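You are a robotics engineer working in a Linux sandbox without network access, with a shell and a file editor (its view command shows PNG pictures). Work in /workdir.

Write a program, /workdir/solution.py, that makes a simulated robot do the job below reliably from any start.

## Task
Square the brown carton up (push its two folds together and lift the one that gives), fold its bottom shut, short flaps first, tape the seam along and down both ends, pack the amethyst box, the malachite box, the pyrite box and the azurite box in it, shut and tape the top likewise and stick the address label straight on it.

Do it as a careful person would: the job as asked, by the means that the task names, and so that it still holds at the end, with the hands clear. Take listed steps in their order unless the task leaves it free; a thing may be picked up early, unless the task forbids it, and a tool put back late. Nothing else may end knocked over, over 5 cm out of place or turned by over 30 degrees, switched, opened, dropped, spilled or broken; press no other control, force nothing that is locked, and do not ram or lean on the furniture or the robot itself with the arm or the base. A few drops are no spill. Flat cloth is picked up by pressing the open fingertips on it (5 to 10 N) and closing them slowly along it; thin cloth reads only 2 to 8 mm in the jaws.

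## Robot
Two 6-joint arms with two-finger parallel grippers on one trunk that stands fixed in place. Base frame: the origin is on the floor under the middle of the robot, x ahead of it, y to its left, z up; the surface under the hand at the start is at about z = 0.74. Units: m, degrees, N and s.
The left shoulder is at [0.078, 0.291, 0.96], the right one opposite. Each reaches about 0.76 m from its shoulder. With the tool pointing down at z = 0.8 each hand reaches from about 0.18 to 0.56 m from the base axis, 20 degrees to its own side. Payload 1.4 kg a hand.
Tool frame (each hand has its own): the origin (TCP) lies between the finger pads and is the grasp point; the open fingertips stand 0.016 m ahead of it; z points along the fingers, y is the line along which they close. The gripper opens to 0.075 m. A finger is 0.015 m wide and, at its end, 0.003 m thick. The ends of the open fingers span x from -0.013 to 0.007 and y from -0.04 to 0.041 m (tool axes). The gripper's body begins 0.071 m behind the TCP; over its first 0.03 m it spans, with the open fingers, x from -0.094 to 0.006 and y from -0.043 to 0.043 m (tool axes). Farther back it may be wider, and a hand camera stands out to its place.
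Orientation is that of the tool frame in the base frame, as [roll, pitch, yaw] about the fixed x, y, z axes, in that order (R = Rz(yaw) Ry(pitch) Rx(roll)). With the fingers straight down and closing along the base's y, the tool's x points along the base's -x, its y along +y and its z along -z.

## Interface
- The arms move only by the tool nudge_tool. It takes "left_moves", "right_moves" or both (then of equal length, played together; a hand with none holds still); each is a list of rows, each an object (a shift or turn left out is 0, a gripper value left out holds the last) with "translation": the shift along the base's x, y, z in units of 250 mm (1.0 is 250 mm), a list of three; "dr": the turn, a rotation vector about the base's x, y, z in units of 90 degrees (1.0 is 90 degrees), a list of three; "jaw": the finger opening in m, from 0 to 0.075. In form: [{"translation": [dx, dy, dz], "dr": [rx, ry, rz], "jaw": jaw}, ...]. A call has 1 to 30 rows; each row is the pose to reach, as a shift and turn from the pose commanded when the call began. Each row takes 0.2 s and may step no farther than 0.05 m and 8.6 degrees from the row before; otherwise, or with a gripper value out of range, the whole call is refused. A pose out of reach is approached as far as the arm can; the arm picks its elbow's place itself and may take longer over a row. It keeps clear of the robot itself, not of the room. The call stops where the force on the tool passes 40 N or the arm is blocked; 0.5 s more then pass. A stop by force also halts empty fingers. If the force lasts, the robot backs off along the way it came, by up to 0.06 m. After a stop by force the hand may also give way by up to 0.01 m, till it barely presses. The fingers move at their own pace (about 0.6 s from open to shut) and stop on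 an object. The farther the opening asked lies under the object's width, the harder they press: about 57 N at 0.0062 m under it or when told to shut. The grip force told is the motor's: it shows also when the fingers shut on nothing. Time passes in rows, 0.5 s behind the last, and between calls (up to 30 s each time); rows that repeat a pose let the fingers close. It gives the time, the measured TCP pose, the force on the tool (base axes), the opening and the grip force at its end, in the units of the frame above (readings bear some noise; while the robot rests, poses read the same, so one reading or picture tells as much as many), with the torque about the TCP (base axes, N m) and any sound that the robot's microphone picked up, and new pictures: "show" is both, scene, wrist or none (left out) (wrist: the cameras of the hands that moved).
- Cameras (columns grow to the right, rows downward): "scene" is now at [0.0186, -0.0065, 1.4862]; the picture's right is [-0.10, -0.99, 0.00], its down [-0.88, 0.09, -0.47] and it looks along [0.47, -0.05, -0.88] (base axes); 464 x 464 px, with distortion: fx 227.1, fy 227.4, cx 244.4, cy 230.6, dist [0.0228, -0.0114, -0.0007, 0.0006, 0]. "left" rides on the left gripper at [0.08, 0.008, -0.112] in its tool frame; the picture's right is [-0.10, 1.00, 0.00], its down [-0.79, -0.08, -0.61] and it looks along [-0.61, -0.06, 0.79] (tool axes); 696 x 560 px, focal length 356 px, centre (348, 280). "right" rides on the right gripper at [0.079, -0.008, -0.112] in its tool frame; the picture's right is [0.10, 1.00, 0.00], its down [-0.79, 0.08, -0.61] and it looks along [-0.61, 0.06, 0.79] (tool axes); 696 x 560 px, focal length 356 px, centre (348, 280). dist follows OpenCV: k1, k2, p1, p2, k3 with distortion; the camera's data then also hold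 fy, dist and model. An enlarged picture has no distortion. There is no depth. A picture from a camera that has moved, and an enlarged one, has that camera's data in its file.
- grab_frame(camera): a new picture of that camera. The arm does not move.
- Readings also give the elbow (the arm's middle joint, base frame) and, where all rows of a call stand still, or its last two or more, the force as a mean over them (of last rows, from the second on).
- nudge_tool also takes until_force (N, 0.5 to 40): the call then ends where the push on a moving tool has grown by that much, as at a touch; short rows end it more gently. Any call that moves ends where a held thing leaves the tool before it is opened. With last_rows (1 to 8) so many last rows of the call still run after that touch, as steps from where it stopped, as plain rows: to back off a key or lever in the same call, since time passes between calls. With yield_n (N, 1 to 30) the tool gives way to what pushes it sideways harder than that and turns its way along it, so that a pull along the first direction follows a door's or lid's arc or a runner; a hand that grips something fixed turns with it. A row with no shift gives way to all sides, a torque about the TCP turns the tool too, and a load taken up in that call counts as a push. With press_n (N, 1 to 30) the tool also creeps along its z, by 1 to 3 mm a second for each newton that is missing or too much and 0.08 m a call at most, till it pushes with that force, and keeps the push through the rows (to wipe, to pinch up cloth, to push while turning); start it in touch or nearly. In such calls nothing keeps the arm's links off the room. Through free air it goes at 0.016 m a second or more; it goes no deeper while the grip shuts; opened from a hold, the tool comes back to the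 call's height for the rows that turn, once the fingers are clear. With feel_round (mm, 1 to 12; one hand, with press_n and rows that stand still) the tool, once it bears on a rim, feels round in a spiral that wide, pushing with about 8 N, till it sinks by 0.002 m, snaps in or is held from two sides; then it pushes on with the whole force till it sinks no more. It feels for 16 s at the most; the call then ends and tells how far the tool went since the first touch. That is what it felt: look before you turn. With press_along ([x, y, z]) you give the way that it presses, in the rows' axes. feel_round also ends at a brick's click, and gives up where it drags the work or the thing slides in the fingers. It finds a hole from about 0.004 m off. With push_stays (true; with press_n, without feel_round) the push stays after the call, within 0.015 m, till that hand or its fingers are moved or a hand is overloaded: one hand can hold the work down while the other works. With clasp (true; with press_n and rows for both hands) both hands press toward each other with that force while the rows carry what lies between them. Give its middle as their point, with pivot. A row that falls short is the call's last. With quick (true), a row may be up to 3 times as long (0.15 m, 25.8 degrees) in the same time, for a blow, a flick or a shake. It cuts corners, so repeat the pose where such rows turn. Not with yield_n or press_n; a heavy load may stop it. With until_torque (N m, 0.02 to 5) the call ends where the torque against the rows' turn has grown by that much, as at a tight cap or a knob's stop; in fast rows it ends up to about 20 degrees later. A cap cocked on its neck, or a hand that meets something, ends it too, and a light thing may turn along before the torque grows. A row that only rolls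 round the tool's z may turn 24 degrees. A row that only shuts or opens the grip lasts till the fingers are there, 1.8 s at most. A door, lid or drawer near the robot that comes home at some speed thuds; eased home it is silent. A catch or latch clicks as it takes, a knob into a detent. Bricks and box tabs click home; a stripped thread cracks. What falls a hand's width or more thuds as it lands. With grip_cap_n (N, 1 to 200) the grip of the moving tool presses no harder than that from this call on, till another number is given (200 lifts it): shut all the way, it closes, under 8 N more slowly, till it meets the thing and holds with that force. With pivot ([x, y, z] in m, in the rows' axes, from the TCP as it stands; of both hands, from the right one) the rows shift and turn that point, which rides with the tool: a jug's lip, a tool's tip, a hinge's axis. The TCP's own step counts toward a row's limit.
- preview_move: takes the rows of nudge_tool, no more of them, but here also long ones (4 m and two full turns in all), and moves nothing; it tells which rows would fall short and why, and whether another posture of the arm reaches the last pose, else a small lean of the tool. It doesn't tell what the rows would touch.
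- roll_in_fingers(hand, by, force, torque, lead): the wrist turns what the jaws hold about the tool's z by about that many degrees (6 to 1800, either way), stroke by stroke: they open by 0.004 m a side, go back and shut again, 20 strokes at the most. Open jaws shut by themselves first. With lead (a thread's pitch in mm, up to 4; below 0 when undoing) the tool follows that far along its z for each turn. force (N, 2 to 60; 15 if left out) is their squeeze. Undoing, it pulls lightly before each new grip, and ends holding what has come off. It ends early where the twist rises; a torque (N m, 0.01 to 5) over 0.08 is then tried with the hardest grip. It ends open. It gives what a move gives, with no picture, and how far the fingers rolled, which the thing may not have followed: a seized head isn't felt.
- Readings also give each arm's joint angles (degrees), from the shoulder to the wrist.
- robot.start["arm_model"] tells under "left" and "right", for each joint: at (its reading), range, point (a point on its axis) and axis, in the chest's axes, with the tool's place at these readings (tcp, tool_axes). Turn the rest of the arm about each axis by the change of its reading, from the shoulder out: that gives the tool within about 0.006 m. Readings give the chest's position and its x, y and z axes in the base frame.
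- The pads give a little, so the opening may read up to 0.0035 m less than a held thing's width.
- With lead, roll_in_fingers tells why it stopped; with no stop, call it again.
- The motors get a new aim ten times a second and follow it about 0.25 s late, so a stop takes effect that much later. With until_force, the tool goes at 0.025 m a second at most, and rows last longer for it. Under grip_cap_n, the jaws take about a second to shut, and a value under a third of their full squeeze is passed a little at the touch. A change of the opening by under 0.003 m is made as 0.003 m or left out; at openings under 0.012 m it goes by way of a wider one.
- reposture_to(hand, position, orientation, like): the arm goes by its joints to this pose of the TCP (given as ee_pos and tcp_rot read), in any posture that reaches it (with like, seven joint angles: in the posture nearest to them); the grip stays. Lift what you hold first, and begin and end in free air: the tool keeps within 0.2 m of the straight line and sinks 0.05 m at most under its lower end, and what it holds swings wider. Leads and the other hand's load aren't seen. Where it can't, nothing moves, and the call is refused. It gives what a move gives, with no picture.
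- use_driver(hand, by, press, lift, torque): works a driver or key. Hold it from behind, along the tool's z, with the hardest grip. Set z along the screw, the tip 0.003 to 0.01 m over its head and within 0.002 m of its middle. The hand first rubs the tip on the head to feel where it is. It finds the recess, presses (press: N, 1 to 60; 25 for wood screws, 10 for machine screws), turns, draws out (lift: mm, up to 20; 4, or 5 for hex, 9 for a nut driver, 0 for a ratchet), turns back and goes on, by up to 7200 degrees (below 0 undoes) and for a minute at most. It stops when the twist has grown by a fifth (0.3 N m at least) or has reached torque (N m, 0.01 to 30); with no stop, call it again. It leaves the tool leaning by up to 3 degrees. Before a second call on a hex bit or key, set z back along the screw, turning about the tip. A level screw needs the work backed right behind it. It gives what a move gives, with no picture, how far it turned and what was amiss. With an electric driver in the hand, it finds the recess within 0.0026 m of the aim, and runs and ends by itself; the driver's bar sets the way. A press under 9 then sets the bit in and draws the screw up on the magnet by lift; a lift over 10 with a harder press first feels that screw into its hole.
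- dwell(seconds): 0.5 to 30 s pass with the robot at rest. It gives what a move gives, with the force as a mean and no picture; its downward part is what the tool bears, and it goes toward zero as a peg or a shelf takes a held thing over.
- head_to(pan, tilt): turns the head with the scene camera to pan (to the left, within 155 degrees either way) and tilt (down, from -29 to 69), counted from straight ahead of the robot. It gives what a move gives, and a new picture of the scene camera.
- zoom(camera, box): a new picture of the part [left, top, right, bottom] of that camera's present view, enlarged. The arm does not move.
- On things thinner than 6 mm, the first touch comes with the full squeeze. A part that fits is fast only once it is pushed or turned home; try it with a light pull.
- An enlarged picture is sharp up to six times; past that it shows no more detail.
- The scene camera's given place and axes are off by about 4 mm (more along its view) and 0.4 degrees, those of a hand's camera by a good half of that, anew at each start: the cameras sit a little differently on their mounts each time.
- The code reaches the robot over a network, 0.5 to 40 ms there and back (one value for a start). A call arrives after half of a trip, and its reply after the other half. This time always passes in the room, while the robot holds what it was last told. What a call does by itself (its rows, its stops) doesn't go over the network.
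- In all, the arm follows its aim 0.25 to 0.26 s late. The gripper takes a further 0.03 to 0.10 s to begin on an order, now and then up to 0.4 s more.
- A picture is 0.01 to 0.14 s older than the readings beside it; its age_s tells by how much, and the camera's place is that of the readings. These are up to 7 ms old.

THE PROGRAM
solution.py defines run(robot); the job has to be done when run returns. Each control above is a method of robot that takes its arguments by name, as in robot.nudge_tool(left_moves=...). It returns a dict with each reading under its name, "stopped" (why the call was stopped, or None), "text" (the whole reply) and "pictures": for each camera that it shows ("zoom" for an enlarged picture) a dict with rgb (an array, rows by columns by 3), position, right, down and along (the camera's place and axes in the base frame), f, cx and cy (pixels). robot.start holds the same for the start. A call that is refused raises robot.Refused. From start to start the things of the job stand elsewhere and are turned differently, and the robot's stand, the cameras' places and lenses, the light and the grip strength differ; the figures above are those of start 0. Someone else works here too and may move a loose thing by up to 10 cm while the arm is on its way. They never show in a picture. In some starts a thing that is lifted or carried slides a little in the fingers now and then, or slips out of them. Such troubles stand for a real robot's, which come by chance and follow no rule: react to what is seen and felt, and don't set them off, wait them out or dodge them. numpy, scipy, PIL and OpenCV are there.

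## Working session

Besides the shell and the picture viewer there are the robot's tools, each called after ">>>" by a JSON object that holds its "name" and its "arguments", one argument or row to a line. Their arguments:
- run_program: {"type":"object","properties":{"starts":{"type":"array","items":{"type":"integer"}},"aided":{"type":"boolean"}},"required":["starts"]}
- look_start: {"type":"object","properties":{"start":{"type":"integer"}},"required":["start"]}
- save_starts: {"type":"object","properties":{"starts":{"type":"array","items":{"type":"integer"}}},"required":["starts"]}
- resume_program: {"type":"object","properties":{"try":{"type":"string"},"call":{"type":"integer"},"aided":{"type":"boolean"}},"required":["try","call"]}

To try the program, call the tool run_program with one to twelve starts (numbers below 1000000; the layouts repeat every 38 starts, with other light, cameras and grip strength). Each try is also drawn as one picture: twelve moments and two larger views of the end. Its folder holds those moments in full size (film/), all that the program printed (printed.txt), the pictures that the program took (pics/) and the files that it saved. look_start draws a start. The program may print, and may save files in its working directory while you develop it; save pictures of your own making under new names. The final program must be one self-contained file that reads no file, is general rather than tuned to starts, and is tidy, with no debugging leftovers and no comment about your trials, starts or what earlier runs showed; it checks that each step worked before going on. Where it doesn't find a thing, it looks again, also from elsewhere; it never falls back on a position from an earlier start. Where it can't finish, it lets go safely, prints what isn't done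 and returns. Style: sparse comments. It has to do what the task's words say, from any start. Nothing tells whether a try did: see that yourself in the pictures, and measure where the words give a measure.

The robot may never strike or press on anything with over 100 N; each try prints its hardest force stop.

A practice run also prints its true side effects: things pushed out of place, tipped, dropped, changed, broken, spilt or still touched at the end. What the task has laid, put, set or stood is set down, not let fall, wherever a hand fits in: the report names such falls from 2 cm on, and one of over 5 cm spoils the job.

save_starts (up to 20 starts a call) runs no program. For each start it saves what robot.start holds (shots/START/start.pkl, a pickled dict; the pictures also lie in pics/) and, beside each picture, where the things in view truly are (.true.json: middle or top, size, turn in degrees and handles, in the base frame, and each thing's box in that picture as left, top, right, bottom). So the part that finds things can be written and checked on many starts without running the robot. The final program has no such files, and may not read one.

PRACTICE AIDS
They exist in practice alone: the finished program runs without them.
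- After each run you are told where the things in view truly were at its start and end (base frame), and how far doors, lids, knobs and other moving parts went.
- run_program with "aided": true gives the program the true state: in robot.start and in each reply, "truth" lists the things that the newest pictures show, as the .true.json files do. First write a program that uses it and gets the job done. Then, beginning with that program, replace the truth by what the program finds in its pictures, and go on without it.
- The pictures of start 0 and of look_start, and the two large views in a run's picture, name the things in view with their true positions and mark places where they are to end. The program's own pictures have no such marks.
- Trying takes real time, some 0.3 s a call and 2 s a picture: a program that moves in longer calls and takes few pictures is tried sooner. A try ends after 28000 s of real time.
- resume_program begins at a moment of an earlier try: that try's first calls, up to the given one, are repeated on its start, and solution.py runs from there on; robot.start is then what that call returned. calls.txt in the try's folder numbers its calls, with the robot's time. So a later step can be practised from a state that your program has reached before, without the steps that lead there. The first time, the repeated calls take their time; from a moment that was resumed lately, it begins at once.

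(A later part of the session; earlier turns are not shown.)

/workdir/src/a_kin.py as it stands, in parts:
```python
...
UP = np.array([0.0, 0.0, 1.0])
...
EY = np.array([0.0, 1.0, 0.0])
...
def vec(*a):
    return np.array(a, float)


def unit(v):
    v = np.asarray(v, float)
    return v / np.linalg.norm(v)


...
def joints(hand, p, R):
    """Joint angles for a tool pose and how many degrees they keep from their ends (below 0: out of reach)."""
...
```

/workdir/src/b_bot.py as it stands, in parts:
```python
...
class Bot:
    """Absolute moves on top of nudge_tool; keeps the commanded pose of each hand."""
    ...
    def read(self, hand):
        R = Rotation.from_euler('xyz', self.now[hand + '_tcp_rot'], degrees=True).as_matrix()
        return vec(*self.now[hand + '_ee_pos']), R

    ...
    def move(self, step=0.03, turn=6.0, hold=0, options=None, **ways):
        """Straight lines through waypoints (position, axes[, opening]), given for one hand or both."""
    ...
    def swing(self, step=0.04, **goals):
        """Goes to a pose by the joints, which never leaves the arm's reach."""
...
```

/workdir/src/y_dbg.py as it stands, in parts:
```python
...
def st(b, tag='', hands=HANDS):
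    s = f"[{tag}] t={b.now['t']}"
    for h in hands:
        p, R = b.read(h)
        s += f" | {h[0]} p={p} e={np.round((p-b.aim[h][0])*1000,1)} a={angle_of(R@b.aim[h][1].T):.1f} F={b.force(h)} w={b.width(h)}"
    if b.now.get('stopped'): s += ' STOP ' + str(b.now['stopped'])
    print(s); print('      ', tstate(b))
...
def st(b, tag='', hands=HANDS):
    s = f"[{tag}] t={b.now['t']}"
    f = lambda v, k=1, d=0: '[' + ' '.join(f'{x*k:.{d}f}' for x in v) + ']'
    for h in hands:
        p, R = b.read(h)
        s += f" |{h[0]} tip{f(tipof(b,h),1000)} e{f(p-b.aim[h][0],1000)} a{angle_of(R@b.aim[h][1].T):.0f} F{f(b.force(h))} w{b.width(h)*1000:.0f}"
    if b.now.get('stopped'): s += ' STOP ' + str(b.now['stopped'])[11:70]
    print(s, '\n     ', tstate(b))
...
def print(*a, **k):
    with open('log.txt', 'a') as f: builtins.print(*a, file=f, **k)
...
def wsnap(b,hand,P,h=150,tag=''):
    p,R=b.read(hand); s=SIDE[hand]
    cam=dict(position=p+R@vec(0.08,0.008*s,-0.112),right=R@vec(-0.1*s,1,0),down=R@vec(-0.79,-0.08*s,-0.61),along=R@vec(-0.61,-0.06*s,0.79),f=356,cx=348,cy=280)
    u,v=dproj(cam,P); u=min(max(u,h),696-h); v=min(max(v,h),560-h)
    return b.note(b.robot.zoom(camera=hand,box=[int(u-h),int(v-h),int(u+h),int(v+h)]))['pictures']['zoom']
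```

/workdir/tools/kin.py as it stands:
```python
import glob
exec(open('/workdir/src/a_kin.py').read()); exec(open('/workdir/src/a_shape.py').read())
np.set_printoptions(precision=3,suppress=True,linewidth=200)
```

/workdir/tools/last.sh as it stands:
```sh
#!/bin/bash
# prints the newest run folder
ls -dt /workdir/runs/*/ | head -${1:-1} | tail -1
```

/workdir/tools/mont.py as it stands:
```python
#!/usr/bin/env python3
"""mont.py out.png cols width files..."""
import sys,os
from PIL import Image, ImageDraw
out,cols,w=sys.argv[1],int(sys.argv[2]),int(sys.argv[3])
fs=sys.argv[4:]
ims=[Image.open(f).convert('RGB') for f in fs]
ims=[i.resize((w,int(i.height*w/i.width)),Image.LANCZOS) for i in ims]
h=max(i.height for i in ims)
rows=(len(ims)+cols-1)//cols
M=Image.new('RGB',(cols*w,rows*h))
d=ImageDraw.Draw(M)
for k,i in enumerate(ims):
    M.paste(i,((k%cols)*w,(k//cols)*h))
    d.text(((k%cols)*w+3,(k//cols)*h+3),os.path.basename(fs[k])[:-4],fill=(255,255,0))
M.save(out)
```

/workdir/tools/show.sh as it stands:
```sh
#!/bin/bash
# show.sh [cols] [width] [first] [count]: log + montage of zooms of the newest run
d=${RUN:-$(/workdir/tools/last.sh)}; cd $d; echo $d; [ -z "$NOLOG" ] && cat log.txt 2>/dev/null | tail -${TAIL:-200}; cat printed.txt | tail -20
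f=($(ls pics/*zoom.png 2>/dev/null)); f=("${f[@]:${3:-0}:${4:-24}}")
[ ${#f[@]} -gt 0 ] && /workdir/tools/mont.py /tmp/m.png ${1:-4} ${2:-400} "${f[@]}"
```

>>> {"name": "run_program", "arguments": {
  "starts": [4],
  "aided": true
}}

```text
start 4: the program ran to its end; ended at 285 s after 211 calls; force stops 2, the hardest at 40 N; side effects: none; picture: runs/027_start4/film.png
truly, at the start (base frame, m): brown carton middle [0.43, -0.035, 0.742], turned -90.0 degrees; amethyst box middle [0.335, 0.172, 0.757], turned -85.0 degrees; brown carton inside top [0.387, -0.035, 0.813], turned -90.0 degrees; malachite box middle [0.328, 0.37, 0.757], turned -53.0 degrees; pyrite box middle [0.577, 0.111, 0.757], turned 16.0 degrees; azurite box middle [0.462, 0.319, 0.757], turned -9.0 degrees; address label middle [0.56, 0.22, 0.815], turned -90.0 degrees; brown carton left bottom flap middle [0.35, 0.0, 0.748], turned to 0.0 degrees (shut 90.0, open 0.0); brown carton front bottom flap middle [0.346, -0.035, 0.742], turned to 0.0 degrees (shut 90.0, open 0.0); brown carton left wall middle [0.429, 0.0, 0.748], turned to 2.0 degrees (shut 90.0, open 0.0); brown carton back bottom flap middle [0.346, -0.175, 0.751], turned to 0.0 degrees (shut 90.0, open 0.0); brown carton back wall middle [0.43, -0.175, 0.751], turned to 178.0 degrees (shut 90.0, open 0.0); brown carton left top flap middle [0.509, 0.0, 0.748], turned to 0.0 degrees (shut 90.0, open 0.0); brown carton front top flap middle [0.513, -0.035, 0.742], turned to 0.0 degrees (shut 90.0, open 0.0); label feeder middle [0.586, 0.22, 0.777], turned -90.0 degrees; brown carton back top flap middle [0.513, -0.175, 0.751], turned to 0.0 degrees (shut 90.0, open 0.0)
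truly, at the end (base frame, m): brown carton middle [0.415, 0.129, 0.742], turned -88.0 degrees; amethyst box middle [0.329, 0.26, 0.757], turned -86.0 degrees; brown carton inside top [0.373, 0.128, 0.813], turned -88.0 degrees; malachite box middle [0.328, 0.37, 0.757], turned -53.0 degrees; pyrite box middle [0.577, 0.111, 0.757], turned 16.0 degrees; azurite box middle [0.462, 0.319, 0.757], turned -9.0 degrees; address label middle [0.56, 0.22, 0.815], turned -90.0 degrees; brown carton back wall middle [0.42, -0.01, 0.751], turned to 178.0 degrees (shut 90.0, open 0.0); brown carton left wall middle [0.414, 0.165, 0.748], turned to 2.0 degrees (shut 90.0, open 0.0); brown carton back top flap middle [0.504, -0.007, 0.751], turned to 0.0 degrees (shut 90.0, open 0.0); brown carton back bottom flap middle [0.337, -0.014, 0.751], turned to 0.0 degrees (shut 90.0, open 0.0); brown carton left bottom flap middle [0.334, 0.161, 0.748], turned to -0.2 degrees (shut 90.0, open 0.0); brown carton left top flap middle [0.493, 0.168, 0.748], turned to -0.1 degrees (shut 90.0, open 0.0); brown carton front top flap middle [0.499, 0.133, 0.742], turned to 0.2 degrees (shut 90.0, open 0.0); brown carton front bottom flap middle [0.331, 0.126, 0.742], turned to 0.1 degrees (shut 90.0, open 0.0); label feeder middle [0.586, 0.22, 0.777], turned -90.0 degrees
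truly, parts that move: brown carton left bottom flap turns from 90 (shut) to 0 (open) degrees: 0 at the start, -0.2 to 0 on the way, -0.2 at the end; brown carton front bottom flap turns from 90 (shut) to 0 (open) degrees: 0 at the start, 0 to 0.1 on the way, 0.1 at the end; brown carton left wall turns from 90 (shut) to 0 (open) degrees: 2 at the start, 2 to 13.4 on the way, 2 at the end; brown carton back bottom flap turns from 90 (shut) to 0 (open) degrees: 0 at the start, 0 to 0 on the way, 0 at the end; brown carton back wall turns from 90 (shut) to 0 (open) degrees: 178 at the start, 166.6 to 178 on the way, 178 at the end; brown carton left top flap turns from 90 (shut) to 0 (open) degrees: 0 at the start, -0.1 to 0 on the way, -0.1 at the end; brown carton front top flap turns from 90 (shut) to 0 (open) degrees: 0 at the start, 0 to 0.3 on the way, 0.2 at the end; brown carton back top flap turns from 90 (shut) to 0 (open) degrees: 0 at the start, 0 to 0 on the way, 0 at the end
```

```bash
cd /workdir && tools/show.sh 4 400 0 | cut -c1-250 | uniq | head -50
```

```text
/workdir/runs/027_start4/
hook14 8 from 2.0 [(10, 2.0, 2.0, -8), (14, 2.0, 2.0, -12), (18, 2.0, 2.0, -15), (22, 2.0, 2.0, -17), (26, 2.0, 2.0, -21), (30, 2.0, 2.0, -24)]
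   pressed 2.0 2.0
plate0 8 from 2.0 [(10, 2.0, 2.0, -7), (14, 2.0, 2.0, -9), (18, 2.0, 2.0, -14), (22, 2.0, 2.0, -19), (26, 2.0, 2.0, -21), (30, 2.0, 2.0, -26)]
   pressed 2.0 2.0
hook14 25 from 2.0 [(10, 2.0, 2.0, -6), (14, 2.0, 2.0, -10), (18, 2.0, 2.0, -12), (22, 2.0, 2.0, -17), (26, 2.0, 2.0, -21), (30, 2.0, 2.0, -25)]
   pressed 2.0 2.0
plate0 25 from 2.0 [(10, 2.0, 2.0, -5), (14, 2.0, 2.0, -10), (18, 2.0, 2.0, -15), (22, 2.0, 2.0, -18), (26, 2.0, 2.0, -22), (30, 2.0, 2.0, -26)]
   pressed 2.0 2.0
plate-12 25 from 2.0 [(10, 2.0, 2.0, -7), (14, 2.0, 2.0, -10), (18, 2.0, 2.0, -12), (22, 2.0, 2.0, -18), (26, 2.5, 13.4, -21)]
   !! reach right -1 [ 29.  40.  89.  57. 101. 119.]
   !! right hand out of reach, approached as far as the arm can row 7 (row 7: joint 6 at its end (1 is at the shoulder); short by 0.008 m and 0.0 degrees)
   !! reach right -1 [ 29.  40.  89.  57. 101. 119.]
   !! right hand out of reach, approached as far as the arm can row 1 (row 1: joint 6 at its end (1 is at the shoulder); short by 0.008 m and 0.0 degrees)
   pressed 2.0 2.0
plate12 25 from 2.0 [(10, 2.0, 2.0, -8), (14, 2.5, 7.5, -11)]
   pressed 2.0 2.0
hook14 40 from 2.0 [(10, 2.0, 2.0, -9), (14, 2.0, 2.0, 1), (18, 2.0, 2.0, -1), (22, 2.0, 2.0, 0), (26, 2.0, 2.0, 0), (30, 2.0, 2.0, -1)]
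   pressed 2.0 2.0
plate0 40 from 2.0 [(10, 2.0, 2.0, -1), (14, 2.0, 2.0, 0), (18, 2.0, 2.0, 0), (22, 2.0, 2.0, 0), (26, 2.0, 2.0, -1), (30, 2.0, 2.0, 0)]
   !! reach right -7 [ 35.  44.  82.  54.  90. 125.]
   !! right hand out of reach, approached as far as the arm can row 6 (row 6: joint 6 at its end (1 is at the shoulder); short by 0.029 m and 0.0 degrees)
   !! reach right -7 [ 35.  44.  82.  54.  90. 125.]
   !! right hand out of reach, approached as far as the arm can row 1 (row 1: joint 6 at its end (1 is at the shoulder); short by 0.024 m and 1.0 degrees)
   pressed 2.0 2.0
hook14 8 from 2.0 [(10, 2.0, 2.0, -6), (14, 2.0, 2.0, -12), (18, 2.0, 2.0, -14), (22, 2.0, 2.0, -17), (26, 2.0, 2.0, -20), (30, 2.0, 2.0, -24)]
   pressed 2.0 2.0
```

```bash
cd /workdir && for r in 009_start25 010_start25 011_start25 012_start4 013_start4 014_start4; do echo == $r; grep -v '^(' runs/$r/log.txt | paste - - | sed 's/ B(l.*//; s/ t=[0-9.]*//; s/ a[0-9]* / /g; s/ w[0-9]*//g; s/ e\[[^]]*\]//g; s/\t */ /' | cut -c1-140 | head -7; done; cat > exp/fold.py <<'EOF'

def run(robot):
    b=Bot(robot)
    for P in (vec(0.34,0.07,0.746),vec(0.40,-0.28,0.748)):
        h='left' if P[1]>0 else 'right'
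    v=viewpose((0.24,0.11,0.84),(0.40,0.07,0.746)); w=viewpose((0.25,-0.33,0.84),(0.40,-0.28,0.746))
    v=viewpose((0.40,0.22,0.86),(0.40,0.07,0.66)); w=viewpose((0.36,-0.40,0.88),(0.38,-0.28,0.70))
    b.swing(left=(v[0]+UP*0.08,v[1],0.075),right=(w[0]+UP*0.08,w[1],0.075))
    b.move(left=[v],right=[w]); st(b,'x')
    wsnap(b,'left',(0.385,0.07,0.746),60); wsnap(b,'right',(0.385,-0.28,0.748),60)
EOF
python - <<'EOF'
exec(open('/workdir/tools/kin.py').read())
CAMPOS=vec(0.08,0,-0.112); CAMDIR=unit(vec(-0.61,0,0.79))
def viewpose(eye,target):
    a=unit(vec(*target)-vec(*eye)); y=unit(np.cross(UP,a)); x=np.cross(y,a)
    R=np.column_stack([x,y,a])@np.column_stack([np.cross(EY,CAMDIR),EY,CAMDIR]).T
    return vec(*eye)-R@CAMPOS,R
for h,v in (('left',viewpose((0.40,0.22,0.86),(0.40,0.07,0.76))),('right',viewpose((0.36,-0.40,0.90),(0.38,-0.28,0.78)))): print(v[0],joints(h,*v))
EOF
```

```text
== 009_start25
== 010_start25
== 011_start25
[above] |l tip[382 39 772] F[1 0 1] |r tip[381 -352 772] F[0 -1 0]  C[0.38, -0.085, 0.742] y-90 t0 W 2/?/178
[touch] |l tip[389 32 762] F[-12 4 17] |r tip[382 -345 753] F[-1 1 6]  C[0.38, -0.085, 0.742] y-90 t0 W 2/?/178
[push] |l tip[383 9 736] F[-1 4 3] |r tip[391 -319 747] F[2 -4 4]  C[0.378, -0.092, 0.745] y-89 t2 W 2/?/178
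[push] |l tip[383 8 736] F[-3 8 5] |r tip[390 -313 747] F[1 -2 4]  C[0.378, -0.092, 0.745] y-89 t2 W 2/?/178
[push] |l tip[384 6 736] F[-2 8 6] |r tip[390 -307 747] F[-0 -2 3]  C[0.379, -0.094, 0.745] y-89 t2 W 2/?/178
[push] |l tip[384 4 736] F[-2 12 9] |r tip[389 -300 747] F[2 -3 5]  C[0.379, -0.095, 0.745] y-90 t2 W 2/?/178
[push] |l tip[385 2 736] F[-2 14 8] |r tip[388 -294 747] F[2 -4 5]  C[0.38, -0.097, 0.746] y-90 t2 W 2/?/178
== 012_start4
[down] |l tip[422 89 742] F[-1 1 4] |r tip[432 -300 745] F[-1 0 4]  C[0.43, -0.035, 0.742] y-90 t0 W 2/?/178
[push 3] |l tip[421 76 742] F[-2 6 6] |r tip[431 -281 743] F[-0 -4 0]  C[0.428, -0.028, 0.742] y-90 t0 W 2/?/178
    left dq [-1.2 -1.1 -0.1  3.3  1.4 -0.7] tau [-1.66 -1.67  0.14  0.85  0.15 -0.15] k [ 77.  84. -65.  15.   6.  12.] right dq [-1.1 -0.2 
[push 8] |l tip[421 75 742] F[1 9 7] |r tip[432 -279 743] F[1 -8 1]  C[0.428, -0.027, 0.742] y-89 t0 W 2/?/178
    left dq [-2.3 -1.   0.5  4.8  4.  -1.4] tau [-3.42 -2.09 -0.34  0.65  0.79 -0.24] k [ 84. 124. -41.   8.  11.  10.] right dq [-2.2 -0.1 
[push 12] |l tip[421 74 743] F[-1 12 4] |r tip[432 -278 743] F[1 -10 2]  C[0.428, -0.027, 0.742] y-89 t0 W 2/?/178
    left dq [-3.2 -0.7  0.8  6.1  6.4 -2. ] tau [-4.16 -0.52  1.26  1.29  1.27 -0.4 ] k [75. 40. 95. 12. 11. 12.] right dq [-3.  -0.3 -0.2 -
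== 013_start4
[start] |l tip[319 237 972] F[1 0 -0] |r tip[277 -8 938] F[-1 -0 -1]  C[0.43, -0.035, 0.742] y-90 t0 W 2/?/178
[open 2 2] |l tip[422 81 742] F[-5 4 6] |r tip[430 -277 743] F[-0 -2 0]  C[0.427, -0.023, 0.742] y-89 t0 W 2/?/178
[open 2 16] |l tip[421 76 744] F[0 15 4] |r tip[430 -272 744] F[-3 -13 1]  C[0.427, -0.023, 0.742] y-89 t0 W 2/?/178
[open 8 16] |l tip[421 76 743] F[-1 16 5] |r tip[429 -272 752] F[-0 -15 -0]  C[0.427, -0.023, 0.744] y-89 t1 W 2/?/178
[open 14 16] |l tip[421 76 743] F[0 16 4] |r tip[429 -270 768] F[1 -14 -0]  C[0.427, -0.023, 0.742] y-89 t0 W 10/?/170
[open 20 9.6] |l tip[422 79 743] F[0 10 5] |r tip[430 -270 781] F[2 -10 -1]  C[0.427, -0.023, 0.744] y-89 t1 W 12/?/168
[open 28 4] |l tip[422 80 742] F[0 5 4] |r tip[429 -270 797] F[-0 -4 0]  C[0.427, -0.023, 0.752] y-89 t5 W 8/?/172
== 014_start4
[open 2 2] |l tip[423 82 742] F[-1 4 4] |r tip[429 -276 744] F[0 -2 2]  C[0.428, -0.022, 0.742] y-89 t0 W 2/?/178
[open 2 18] |l tip[422 77 744] F[-3 19 4] |r tip[428 -269 744] F[-3 -17 2]  C[0.427, -0.022, 0.742] y-89 t0 W 2/?/178
[open 10 18] |l tip[422 77 744] F[-2 18 6] |r tip[427 -269 757] F[-0 -16 -1]  C[0.427, -0.022, 0.742] y-89 t0 W 6/?/174
[open 20 18] |l tip[422 77 744] F[-2 19 4] |r tip[428 -265 782] F[1 -16 2]  C[0.428, -0.022, 0.742] y-89 t0 W 16/?/164
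[open 30 12] |l tip[423 79 743] F[2 12 5] |r tip[429 -258 804] F[1 -10 1]  C[0.428, -0.022, 0.742] y-89 t0 W 26/?/154
[open 45 8] |l tip[424 82 743] F[-0 10 5] |r tip[431 -236 837] F[-1 -7 4]  C[0.428, -0.021, 0.742] y-89 t0 W 42/?/138
[open 60 6] |l tip[423 84 742] F[-1 10 7] |r tip[431 -209 861] F[-2 -7 5]  C[0.428, -0.022, 0.742] y-88 t0 W 57/?/123
[0.4   0.108 0.779] (array([ 27.921,  35.108, 105.657,  30.261,  73.599, -60.783]), np.float64(57.21652019893962))
[ 0.376 -0.307  0.8  ] (array([  2.517,  22.644, 120.263,  35.482,  82.45 , -77.914]), np.float64(40.08584231123106))grep: runs/009_start25/log.txt: No such file or directory
grep: runs/010_start25/log.txt: No such file or directory
```

```bash
cd /workdir && ls -la && ls src exp tools && cat src/a_kin.py src/a_shape.py src/b_bot.py
```

```text
total 56
drwxr-xr-x  9 agent agent  4096 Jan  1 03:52 .
drwxr-xr-x 22 root  root   4096 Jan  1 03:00 ..
drwxr-xr-x  2 agent agent  4096 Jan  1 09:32 exp
drwxr-xr-x  2 agent agent  4096 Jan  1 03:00 pics
drwxr-xr-x 28 agent agent  4096 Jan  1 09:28 runs
drwxr-xr-x 40 agent agent  4096 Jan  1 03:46 shots
-rw-r--r--  1 agent agent 17431 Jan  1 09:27 solution.py
drwxr-xr-x  2 agent agent  4096 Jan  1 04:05 src
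drwxr-xr-x  3 agent agent  4096 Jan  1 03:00 start0
drwxr-xr-x  2 agent agent  4096 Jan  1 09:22 tools
exp:
fold.py
gun0.py
gun1.py
gun2.py
gun3.py
hk1.py
hk2.py
shape.py
sq1.py
sq2.py
sq3.py
sq4.py
st0.py
st1.py
st2.py
survey.py

src:
a_kin.py
a_shape.py
b_bot.py
y_dbg.py

tools:
build.py
kin.py
last.sh
layouts.py
mont.py
rect.py
show.sh
import numpy as np
import cv2
from scipy.optimize import least_squares
from scipy.spatial.transform import Rotation

TABLE = 0.74
UP = np.array([0.0, 0.0, 1.0])
EX = np.array([1.0, 0.0, 0.0])
EY = np.array([0.0, 1.0, 0.0])


# ---------------------------------------------------------------- geometry

def vec(*a):
    return np.array(a, float)


def unit(v):
    v = np.asarray(v, float)
    return v / np.linalg.norm(v)


def rot(axis, deg):
    return Rotation.from_rotvec(unit(axis) * np.radians(deg)).as_matrix()


def rotvec(R):
    return Rotation.from_matrix(R).as_rotvec()


def from_rotvec(v):
    return Rotation.from_rotvec(v).as_matrix()


def angle_of(R):
    return np.degrees(np.linalg.norm(rotvec(R)))


def wrap(deg, period=360.0):
    return (deg + period / 2) % period - period / 2


def heading(deg):
    return vec(np.cos(np.radians(deg)), np.sin(np.radians(deg)), 0)


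def yaw_of(v):
    return np.degrees(np.arctan2(v[1], v[0]))


def frame(z, y):
    """Tool axes with the fingers along z, closing as nearly as can be along y."""
    z = unit(z)
    y = unit(y - z * (z @ y))
    return np.column_stack([np.cross(y, z), y, z])


def down(yaw=0.0, lean=0.0, side=0.0):
    """Fingers down, turned by yaw; lean swings the tips ahead, side swings them to the left."""
    return rot(UP, yaw) @ rot(EX, side) @ rot(EY, -lean) @ np.diag([-1.0, 1.0, -1.0])


# -------------------------------------------------------------- kinematics

UPPER, FORE, FORE_BEND, WRIST, TOOL_Z, TOOL_X = 0.264, 0.2522, 13.76, 0.0741, 0.1662, 0.044
LIMITS = np.array([[-148, 173], [-88, 118], [2, 175], [-88, 88], [2, 178], [-118, 118]], float)
SIDE = {'left': 1.0, 'right': -1.0}


def links(hand, q):
    """Shoulder, elbow, wrist, wrist centre, TCP and tool axes at six joint angles."""
    s = SIDE[hand]
    A = rot(UP, -s * q[0])
    shoulder = vec(0.06, 0.3 * s, 0.96) + A @ vec(0.02, 0, 0)
    elbow = shoulder + A @ rot(EY, q[1]) @ UP * UPPER
    wrist = elbow + A @ rot(EY, q[1] + q[2] - FORE_BEND) @ UP * FORE
    B = A @ rot(EY, q[1] + q[2] + q[3])
    centre = wrist + B @ UP * WRIST
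    R = B @ rot(EX, -s * (q[4] - 90)) @ rot(UP, -s * q[5])
    return shoulder, elbow, wrist, centre, centre + R @ vec(TOOL_X, 0, TOOL_Z), R


def joints(hand, p, R):
    """Joint angles for a tool pose and how many degrees they keep from their ends (below 0: out of reach)."""
    s = SIDE[hand]
    w = p - R @ vec(TOOL_X, 0, TOOL_Z) - vec(0.06, 0.3 * s, 0.96)
    az = np.arctan2(w[1], w[0])
    c, n = np.cos(az), np.sin(az)
    M = np.array([[c, n, 0], [-n, c, 0], [0, 0, 1]]) @ R
    pitch = np.arctan2(M[0, 2], M[2, 2])
    if pitch < -np.pi / 2:
        pitch += 2 * np.pi
    swing = np.arcsin(np.clip(M[1, 2], -1, 1))
    roll = np.arctan2(M[1, 0], M[1, 1])
    r = np.hypot(w[0], w[1]) - 0.02 - WRIST * np.sin(pitch)
    h = w[2] - WRIST * np.cos(pitch)
    d = np.hypot(r, h)
    bend = np.arccos(np.clip((d * d - UPPER ** 2 - FORE ** 2) / (2 * UPPER * FORE), -1, 1))
    q1 = np.degrees(np.arctan2(r, h) - np.arctan2(FORE * np.sin(bend), UPPER + FORE * np.cos(bend)))
    q2 = np.degrees(bend) + FORE_BEND
    q = vec(-s * np.degrees(az), q1, q2, np.degrees(pitch) - q1 - q2, 90 + s * np.degrees(swing), -s * np.degrees(roll))
    room = min((q - LIMITS[:, 0]).min(), (LIMITS[:, 1] - q).min(), (UPPER + FORE - 0.004 - d) * 1000)
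    return q, room


def jacobian(hand, q):
    """Shift and turn of the tool for each radian of each joint."""
    p, R = links(hand, q)[4:]
    cols = []
    for k in range(6):
        p1, R1 = links(hand, q + 0.01 * np.eye(6)[k])[4:]
        cols.append(np.r_[p1 - p, rotvec(R1 @ R.T)] / np.radians(0.01))
    return np.array(cols).T


STIFFNESS = vec(80, 80, 80, 10, 10, 10)


def loaded(hand, p, R, force, torque=None):
    """The aim at which the soft joints hold the pose while the tool gives this force (at the fingertips if no torque)."""
    q = joints(hand, p, R)[0]
    if torque is None:
        torque = np.cross(R @ vec(0, 0, 0.012), force)
    return links(hand, q + np.degrees(jacobian(hand, q).T @ np.r_[force, torque] / STIFFNESS))[4:]


# --------------------------------------------------------------- clearance

def hand_balls(opening):
    """Balls (x, y, z, radius) in tool axes that fill the gripper and its camera."""
    balls = [(0.08, 0, -0.112, 0.022), (0.045, 0, -0.122, 0.01), (0.01, 0, -0.135, 0.01),
             (-0.044, 0, -0.105, 0.032), (-0.044, 0, -0.14, 0.032), (-0.044, 0, -0.17, 0.034),
             (-0.08, 0, -0.092, 0.016)]
    for s in (-1, 1):
        y = opening / 2
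        balls += [(-0.003, s * (y + 0.002), 0.01, 0.006), (-0.006, s * (y + 0.004), -0.006, 0.009),
                  (-0.006, s * (y + 0.009), -0.028, 0.011), (-0.024, s * (y + 0.009), -0.032, 0.011),
                  (-0.008, s * (y + 0.022), -0.053, 0.014), (-0.034, s * (y + 0.02), -0.056, 0.015),
                  (-0.06, s * (y + 0.02), -0.064, 0.014),
                  (-0.008, s * 0.034, -0.08, 0.013), (-0.044, s * 0.034, -0.08, 0.013), (-0.08, s * 0.034, -0.08, 0.013)]
    return np.array(balls)


def arm_balls(hand, p, R, opening, q=None):
    """Middles and radii of balls that fill the hand, the wrist and the forearm."""
    q = joints(hand, p, R)[0] if q is None else q
    _, elbow, wrist, centre = links(hand, q)[:4]
    across = unit(np.cross(UP, centre - vec(0.06, 0.3 * SIDE[hand], 0)))
    front = np.cross(unit(centre - wrist), across)
    balls = hand_balls(opening)
    more = [centre + front * 0.055, wrist + front * 0.04, wrist, wrist * 0.7 + elbow * 0.3, wrist * 0.4 + elbow * 0.6]
    return np.vstack([p + balls[:, :3] @ R.T, more]), np.r_[balls[:, 3], 0.042, 0.04, 0.045, 0.04, 0.04]


def block(centre, size, yaw):
    return np.asarray(centre, float), np.asarray(size, float) / 2, rot(UP, yaw)


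def gap(middles, radii, blocks):
    """Least distance of the balls from the blocks; below 0 where they overlap."""
    least = np.inf
    for centre, half, R in blocks:
        d = np.abs((middles - centre) @ R) - half
        d = np.linalg.norm(np.maximum(d, 0), axis=1) + np.minimum(d.max(axis=1), 0)
        least = min(least, (d - radii).min())
    return least


# ------------------------------------------------------------------ motion

HANDS = ('left', 'right')


class Trouble(Exception):
    pass


def blend(a, b, t):
    return a[0] + (b[0] - a[0]) * t, from_rotvec(rotvec(b[1] @ a[1].T) * t) @ a[1]


class Bot:
    """Absolute moves on top of nudge_tool; keeps the commanded pose of each hand."""

    def __init__(self, robot):
        self.robot = robot
        self.now = dict(robot.start)
        self.aim = {h: self.read(h) for h in HANDS}
        self.jaw = {h: self.width(h) for h in HANDS}

    def read(self, hand):
        R = Rotation.from_euler('xyz', self.now[hand + '_tcp_rot'], degrees=True).as_matrix()
        return vec(*self.now[hand + '_ee_pos']), R

    def angles(self, hand):
        return np.delete(vec(*self.now[hand + '_joint angles']), 2)

    def width(self, hand):
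        return self.now[hand + '_width']

    def force(self, hand):
        return vec(*self.now[hand + '_force'])

    def note(self, reply):
        self.now.update(reply)
        return reply

    def rows(self, paths, **options):
        """Plays equally long lists of (position, axes, opening); tells why it stopped, if it did."""
        n = len(next(iter(paths.values())))
        for i in range(0, n, 30):
            moves = {}
            for h, path in paths.items():
                p0, R0 = self.aim[h]
                moves[h + '_moves'] = [
                    {'translation': ((p - p0) / 0.25).tolist(), 'dr': (rotvec(R @ R0.T) / (np.pi / 2)).tolist(),
                     **({} if jaw is None else {'jaw': float(jaw)})} for p, R, jaw in path[i:i + 30]]
            reply = self.note(self.robot.nudge_tool(**moves, **options))
            for h, path in paths.items():
                short = any(k.startswith(h + ' hand out of reach') for k in reply)
                self.aim[h] = self.read(h) if reply['stopped'] or short else path[i:i + 30][-1][:2]
                self.jaw[h] = next((j for _, _, j in reversed(path[i:i + 30]) if j is not None), self.jaw[h])
            if reply['stopped']:
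                return reply['stopped']
        return None

    def move(self, step=0.03, turn=6.0, hold=0, options=None, **ways):
        """Straight lines through waypoints (position, axes[, opening]), given for one hand or both."""
        count = max(len(w) for w in ways.values())
        paths = {h: [] for h in ways}
        last = {h: self.aim[h] for h in ways}
        for k in range(count):
            goal = {h: w[min(k, len(w) - 1)] for h, w in ways.items()}
            n = max(max(np.linalg.norm(g[0] - last[h][0]) / step, angle_of(g[1] @ last[h][1].T) / turn)
                    for h, g in goal.items())
            n = max(1, int(np.ceil(n - 1e-6)))
            for h, g in goal.items():
                paths[h] += [(*blend(last[h], g, (i + 1) / n), g[2] if len(g) > 2 else None) for i in range(n)]
                last[h] = g
        for path in paths.values():
            path += [path[-1]] * hold
        return self.rows(paths, **(options or {}))

    def swing(self, step=0.04, **goals):
        """Goes to a pose by the joints, which never leaves the arm's reach."""
        ways = {}
        for h, g in goals.items():
            a, b = joints(h, *self.aim[h])[0], joints(h, g[0], g[1])[0]
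            ways[h] = (a, b, g)
        n = 1
        while True:
            paths = {h: [(*links(h, a + (b - a) * (i + 1) / n)[4:], g[2] if len(g) > 2 else None) for i in range(n)]
                     for h, (a, b, g) in ways.items()}
            if all(np.linalg.norm(u[0] - v[0]) < step and angle_of(u[1] @ v[1].T) < 8.3
                   for h, path in paths.items() for u, v in zip([self.aim[h]] + path, path)) or n > 90:
                return self.rows(paths)
            n += 1

    def grip(self, hand, opening, rows=4, **options):
        self.rows({hand: [(*self.aim[hand], opening)] * rows}, **options)
        return self.width(hand)
```

```bash
cd /workdir && cat src/y_dbg.py && cat tools/build.py tools/show.sh tools/kin.py tools/layouts.py && cat exp/st0.py exp/hk2.py exp/fold.py
```

```text
import pickle, json, time
np.set_printoptions(precision=4, suppress=True, linewidth=200)
def T(b, name):
    for t in b.now.get('truth') or []:
        if t['name'] == name: return t
def tstate(b):
    out = []
    for t in b.now.get('truth') or []:
        n = t['name'].replace('brown carton', 'C')
        if 'now' in t: out.append(f"{n.replace('C ','').replace(' flap','').replace('bottom','B').replace('top','T').replace(' ','')}={t['now']:.0f}")
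        elif n == 'C': out.insert(0, f"C{t['centre']} yaw{t['yaw']} tilt{t['tilt']}")
    return ' '.join(out)
def st(b, tag='', hands=HANDS):
    s = f"[{tag}] t={b.now['t']}"
    for h in hands:
        p, R = b.read(h)
        s += f" | {h[0]} p={p} e={np.round((p-b.aim[h][0])*1000,1)} a={angle_of(R@b.aim[h][1].T):.1f} F={b.force(h)} w={b.width(h)}"
    if b.now.get('stopped'): s += ' STOP ' + str(b.now['stopped'])
    print(s); print('      ', tstate(b))
def dproj(p, P):
    d = np.array(P) - p['position']; z = d @ p['along']
    return p['cx'] + p['f'] * (d @ p['right']) / z, p['cy'] + p['f'] * (d @ p['down']) / z
_sc = {}
def snap(b, P=(0.42, -0.1, 0.8), h=90, tag='', fresh=False):
    key = str(b.now['head pan, tilt'])
    if key not in _sc or fresh:
        _sc[key] = b.note(b.robot.grab_frame(camera='scene'))['pictures']['scene']
    u, v = dproj(_sc[key], P)
    u = min(max(u, h), 464 - h); v = min(max(v, h), 464 - h)
    r = b.note(b.robot.zoom(camera='scene', box=[int(u - h), int(v - h), int(u + h), int(v + h)]))
    st(b, tag)
    return r['pictures']['zoom']
def tp(p, R, jaw=None):
    p = np.array(p, float) - R @ vec(-0.003, 0, 0.016)
    return (p, R) if jaw is None else (p, R, jaw)
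def tipof(b, h):
    p, R = b.read(h); return p + R @ vec(-0.003, 0, 0.016)
def shift(b, h, d):
    return (b.aim[h][0] + np.array(d, float), b.aim[h][1])
def st(b, tag='', hands=HANDS):
    s = f"[{tag}] t={b.now['t']}"
    f = lambda v, k=1, d=0: '[' + ' '.join(f'{x*k:.{d}f}' for x in v) + ']'
    for h in hands:
        p, R = b.read(h)
        s += f" |{h[0]} tip{f(tipof(b,h),1000)} e{f(p-b.aim[h][0],1000)} a{angle_of(R@b.aim[h][1].T):.0f} F{f(b.force(h))} w{b.width(h)*1000:.0f}"
    if b.now.get('stopped'): s += ' STOP ' + str(b.now['stopped'])[11:70]
    print(s, '\n     ', tstate(b))
def tstate(b):
    d = {t['name'].replace('brown carton', 'C'): t for t in b.now.get('truth') or []}
    s = ''
    if 'C' in d: s += f"C{d['C']['centre']} y{d['C']['yaw']:.0f} t{d['C']['tilt']}"
    g = lambda n: f"{d[n]['now']:.0f}" if n in d else '?'
    s += ' W ' + '/'.join(g(f'C {w} wall') for w in ('left', 'right', 'back'))
    for e in ('bottom', 'top'):
        s += f' {e[0].upper()}(l/r/f/b) ' + '/'.join(g(f'C {w} {e} flap') for w in ('left', 'right', 'front', 'back'))
    return s
import builtins
def print(*a, **k):
    with open('log.txt', 'a') as f: builtins.print(*a, file=f, **k)
def stiff(b, h):
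    q = b.angles(h); qc = joints(h, *b.aim[h])[0]
    tau = jacobian(h, q).T @ np.r_[b.force(h), b.now[h + '_wrist_torque']]
    print('   ', h, 'dq', np.round(q - qc, 1), 'tau', np.round(tau, 2), 'k', np.round(tau / np.radians(q - qc + 1e-6)))
def true_blocks(b):
    out = []
    for t in b.now['truth']:
        if t['name'].endswith(('box', 'label', 'feeder', 'gun')):
            out.append(block(t['centre'], t['size'], t['yaw']))
    return out
def clear(b, h, pose, jaw):
    m, r = arm_balls(h, pose[0], pose[1], jaw)
    big = r > 0.0095
    return round(gap(m, r, true_blocks(b)), 3), round((m[big, 2] - r[big]).min() - TABLE, 3), round(joints(h, pose[0], pose[1])[1])
_rows = Bot.rows
def _logged(self, paths, **o):
    for h, path in paths.items():
        room = min(joints(h, p[0], p[1])[1] for p in path)
        if room < 3: print('   !! reach', h, round(room), np.round(joints(h, *min(path, key=lambda p: joints(h, p[0], p[1])[1])[:2])[0]))
    for k in [k for k in self.now if 'reach' in k or k == 'sound']: del self.now[k]
    r = _rows(self, paths, **o)
    for k in self.now:
        if 'reach' in k or k == 'sound': print('   !!', k, str(self.now[k])[:120])
    with open('aims.pkl', 'ab') as f: pickle.dump((self.now['t'], self.aim, self.jaw), f)
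    return r
Bot.rows = _logged
def restore(b, *runs):
    import os
    for run in runs:
        fn = f'/workdir/runs/{run}/aims.pkl'
        if not os.path.exists(fn): continue
        with open(fn, 'rb') as f:
            while True:
                try: t, aim, jaw = pickle.load(f)
                except EOFError: break
                if t <= b.now['t'] + 0.05: b.aim, b.jaw = aim, jaw
CAMPOS=vec(0.08,0,-0.112); CAMDIR=unit(vec(-0.61,0,0.79))
def viewpose(eye,target):
    a=unit(vec(*target)-vec(*eye)); y=unit(np.cross(UP,a)); x=np.cross(y,a)
    R=np.column_stack([x,y,a])@np.column_stack([np.cross(EY,CAMDIR),EY,CAMDIR]).T
    return vec(*eye)-R@CAMPOS,R
def wsnap(b,hand,P,h=150,tag=''):
    p,R=b.read(hand); s=SIDE[hand]
    cam=dict(position=p+R@vec(0.08,0.008*s,-0.112),right=R@vec(-0.1*s,1,0),down=R@vec(-0.79,-0.08*s,-0.61),along=R@vec(-0.61,-0.06*s,0.79),f=356,cx=348,cy=280)
    u,v=dproj(cam,P); u=min(max(u,h),696-h); v=min(max(v,h),560-h)
    return b.note(b.robot.zoom(camera=hand,box=[int(u-h),int(v-h),int(u+h),int(v+h)]))['pictures']['zoom']
#!/usr/bin/env python3
import sys,glob
parts=[f for f in sorted(glob.glob('/workdir/src/*.py'))]
if len(sys.argv)>1:
    parts=[f for f in parts if not f.split('/')[-1].startswith('z_')]+[f'/workdir/exp/{n}.py' for n in sys.argv[1:]]
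else:
    parts=[f for f in parts if not f.split('/')[-1].startswith('y_')]
s=''.join(open(f).read() for f in parts)
compile(s,'solution.py','exec')
open('/workdir/solution.py','w').write(s)
print('built',len(s.splitlines()),'lines')
#!/bin/bash
# show.sh [cols] [width] [first] [count]: log + montage of zooms of the newest run
d=${RUN:-$(/workdir/tools/last.sh)}; cd $d; echo $d; [ -z "$NOLOG" ] && cat log.txt 2>/dev/null | tail -${TAIL:-200}; cat printed.txt | tail -20
f=($(ls pics/*zoom.png 2>/dev/null)); f=("${f[@]:${3:-0}:${4:-24}}")
[ ${#f[@]} -gt 0 ] && /workdir/tools/mont.py /tmp/m.png ${1:-4} ${2:-400} "${f[@]}"
import glob
exec(open('/workdir/src/a_kin.py').read()); exec(open('/workdir/src/a_shape.py').read())
np.set_printoptions(precision=3,suppress=True,linewidth=200)
import json,glob,numpy as np
L={}
for s in range(38):
    d={}
    for f in glob.glob(f'/workdir/shots/{s}/pics/*.true.json'):
        for t in json.load(open(f))['things']: d[t['name']]=t
    L[s]=d

def TF(b,n): return T(b,'brown carton '+n)
def info(b,tag,hands=HANDS): st(b,tag,hands)
def reach(tag,**k):
    for h,p in k.items():
        q,r=joints(h,p[0],p[1]); print('   reach',tag,h,np.round(q),round(r))
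def flaps(b,end='bottom'):
    for t in b.now['truth']:
        if end+' flap' in t['name']: print('     ',t['name'][13:],t['pivot'],t['axis'],t['centre'],t['now'])

def pt(P,R,c): return P-R@vec(*c),R
def run(robot):
    b=Bot(robot)
    b.note(robot.head_to(pan=-5,tilt=58))
    th=lambda: (T(b,'brown carton left wall') or {'now':180-T(b,'brown carton back wall')['now']})['now']
    RS={'hook14':(down(0,0,14),(-0.003,-0.035,0.010),0.07),'plate0':(down(-90),(0.006,0,0.010),0.03),'plate-12':(rot(EX,-12)@down(-90),(0.006,0,0.010),0.03),'plate12':(rot(EX,12)@down(-90),(0.006,0,0.010),0.03)}
    first=True
    for rn,ll in (('hook14',8),('plate0',8),('hook14',25),('plate0',25),('plate-12',25),('plate12',25),('hook14',40),('plate0',40),('hook14',8)):
        RR,cR,J=RS[rn]; RL=down(0,0,-ll); cL=(-0.003,-0.004,0.010)
        c=T(b,'brown carton'); e=heading(c['yaw']); c=vec(*c['centre'][:2],0.746)
        L=c-e*0.107; F0=c+e*0.247
        up=dict(left=(*pt(L-e*0.015+UP*0.05,RL,cL),0),right=(*pt(F0+e*0.015+UP*0.05,RR,cR),J))
        if first: b.swing(**up); first=False
        else: b.move(left=[up['left']],right=[up['right']])
        b.move(left=[pt(L-e*0.015-UP*0.005,RL,cL)],right=[pt(F0+e*0.015-UP*0.005,RR,cR)],step=0.015)
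        def go(f,z): b.move(step=0.012,turn=4,left=[loaded('left',*pt(L,RL,cL),e*f-UP*3)],right=[loaded('right',*pt(F0+UP*z,RR,cR),-e*f-UP*2*(z==0))])
        t0=th(); out=[]
        go(3,0)
        for f in (10,14,18,22,26,30):
            go(f,0); a=th(); go(f,0.025); out.append((f,a,th(),round(b.force('right')[1]))); ok=th()>t0+3
            go(f,0)
            if ok: break
        go(0,0)
        print(rn,ll,'from',t0,out)
        b.move(left=[up['left']],right=[up['right']])
        P=c+e*0.08
        b.move(right=[tp(P+UP*0.05,RR),loaded('right',*tp(P+UP*0.005,RR),-UP*8)],hold=3); a=th()
        b.move(right=[tp(P+UP*0.05,RR)]); print('   pressed',a,th())

def run(robot):
    b=Bot(robot)
    for P in (vec(0.34,0.07,0.746),vec(0.40,-0.28,0.748)):
        h='left' if P[1]>0 else 'right'
    v=viewpose((0.24,0.11,0.84),(0.40,0.07,0.746)); w=viewpose((0.25,-0.33,0.84),(0.40,-0.28,0.746))
    v=viewpose((0.40,0.22,0.86),(0.40,0.07,0.66)); w=viewpose((0.36,-0.40,0.88),(0.38,-0.28,0.70))
    b.swing(left=(v[0]+UP*0.08,v[1],0.075),right=(w[0]+UP*0.08,w[1],0.075))
    b.move(left=[v],right=[w]); st(b,'x')
    wsnap(b,'left',(0.385,0.07,0.746),60); wsnap(b,'right',(0.385,-0.28,0.748),60)
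```

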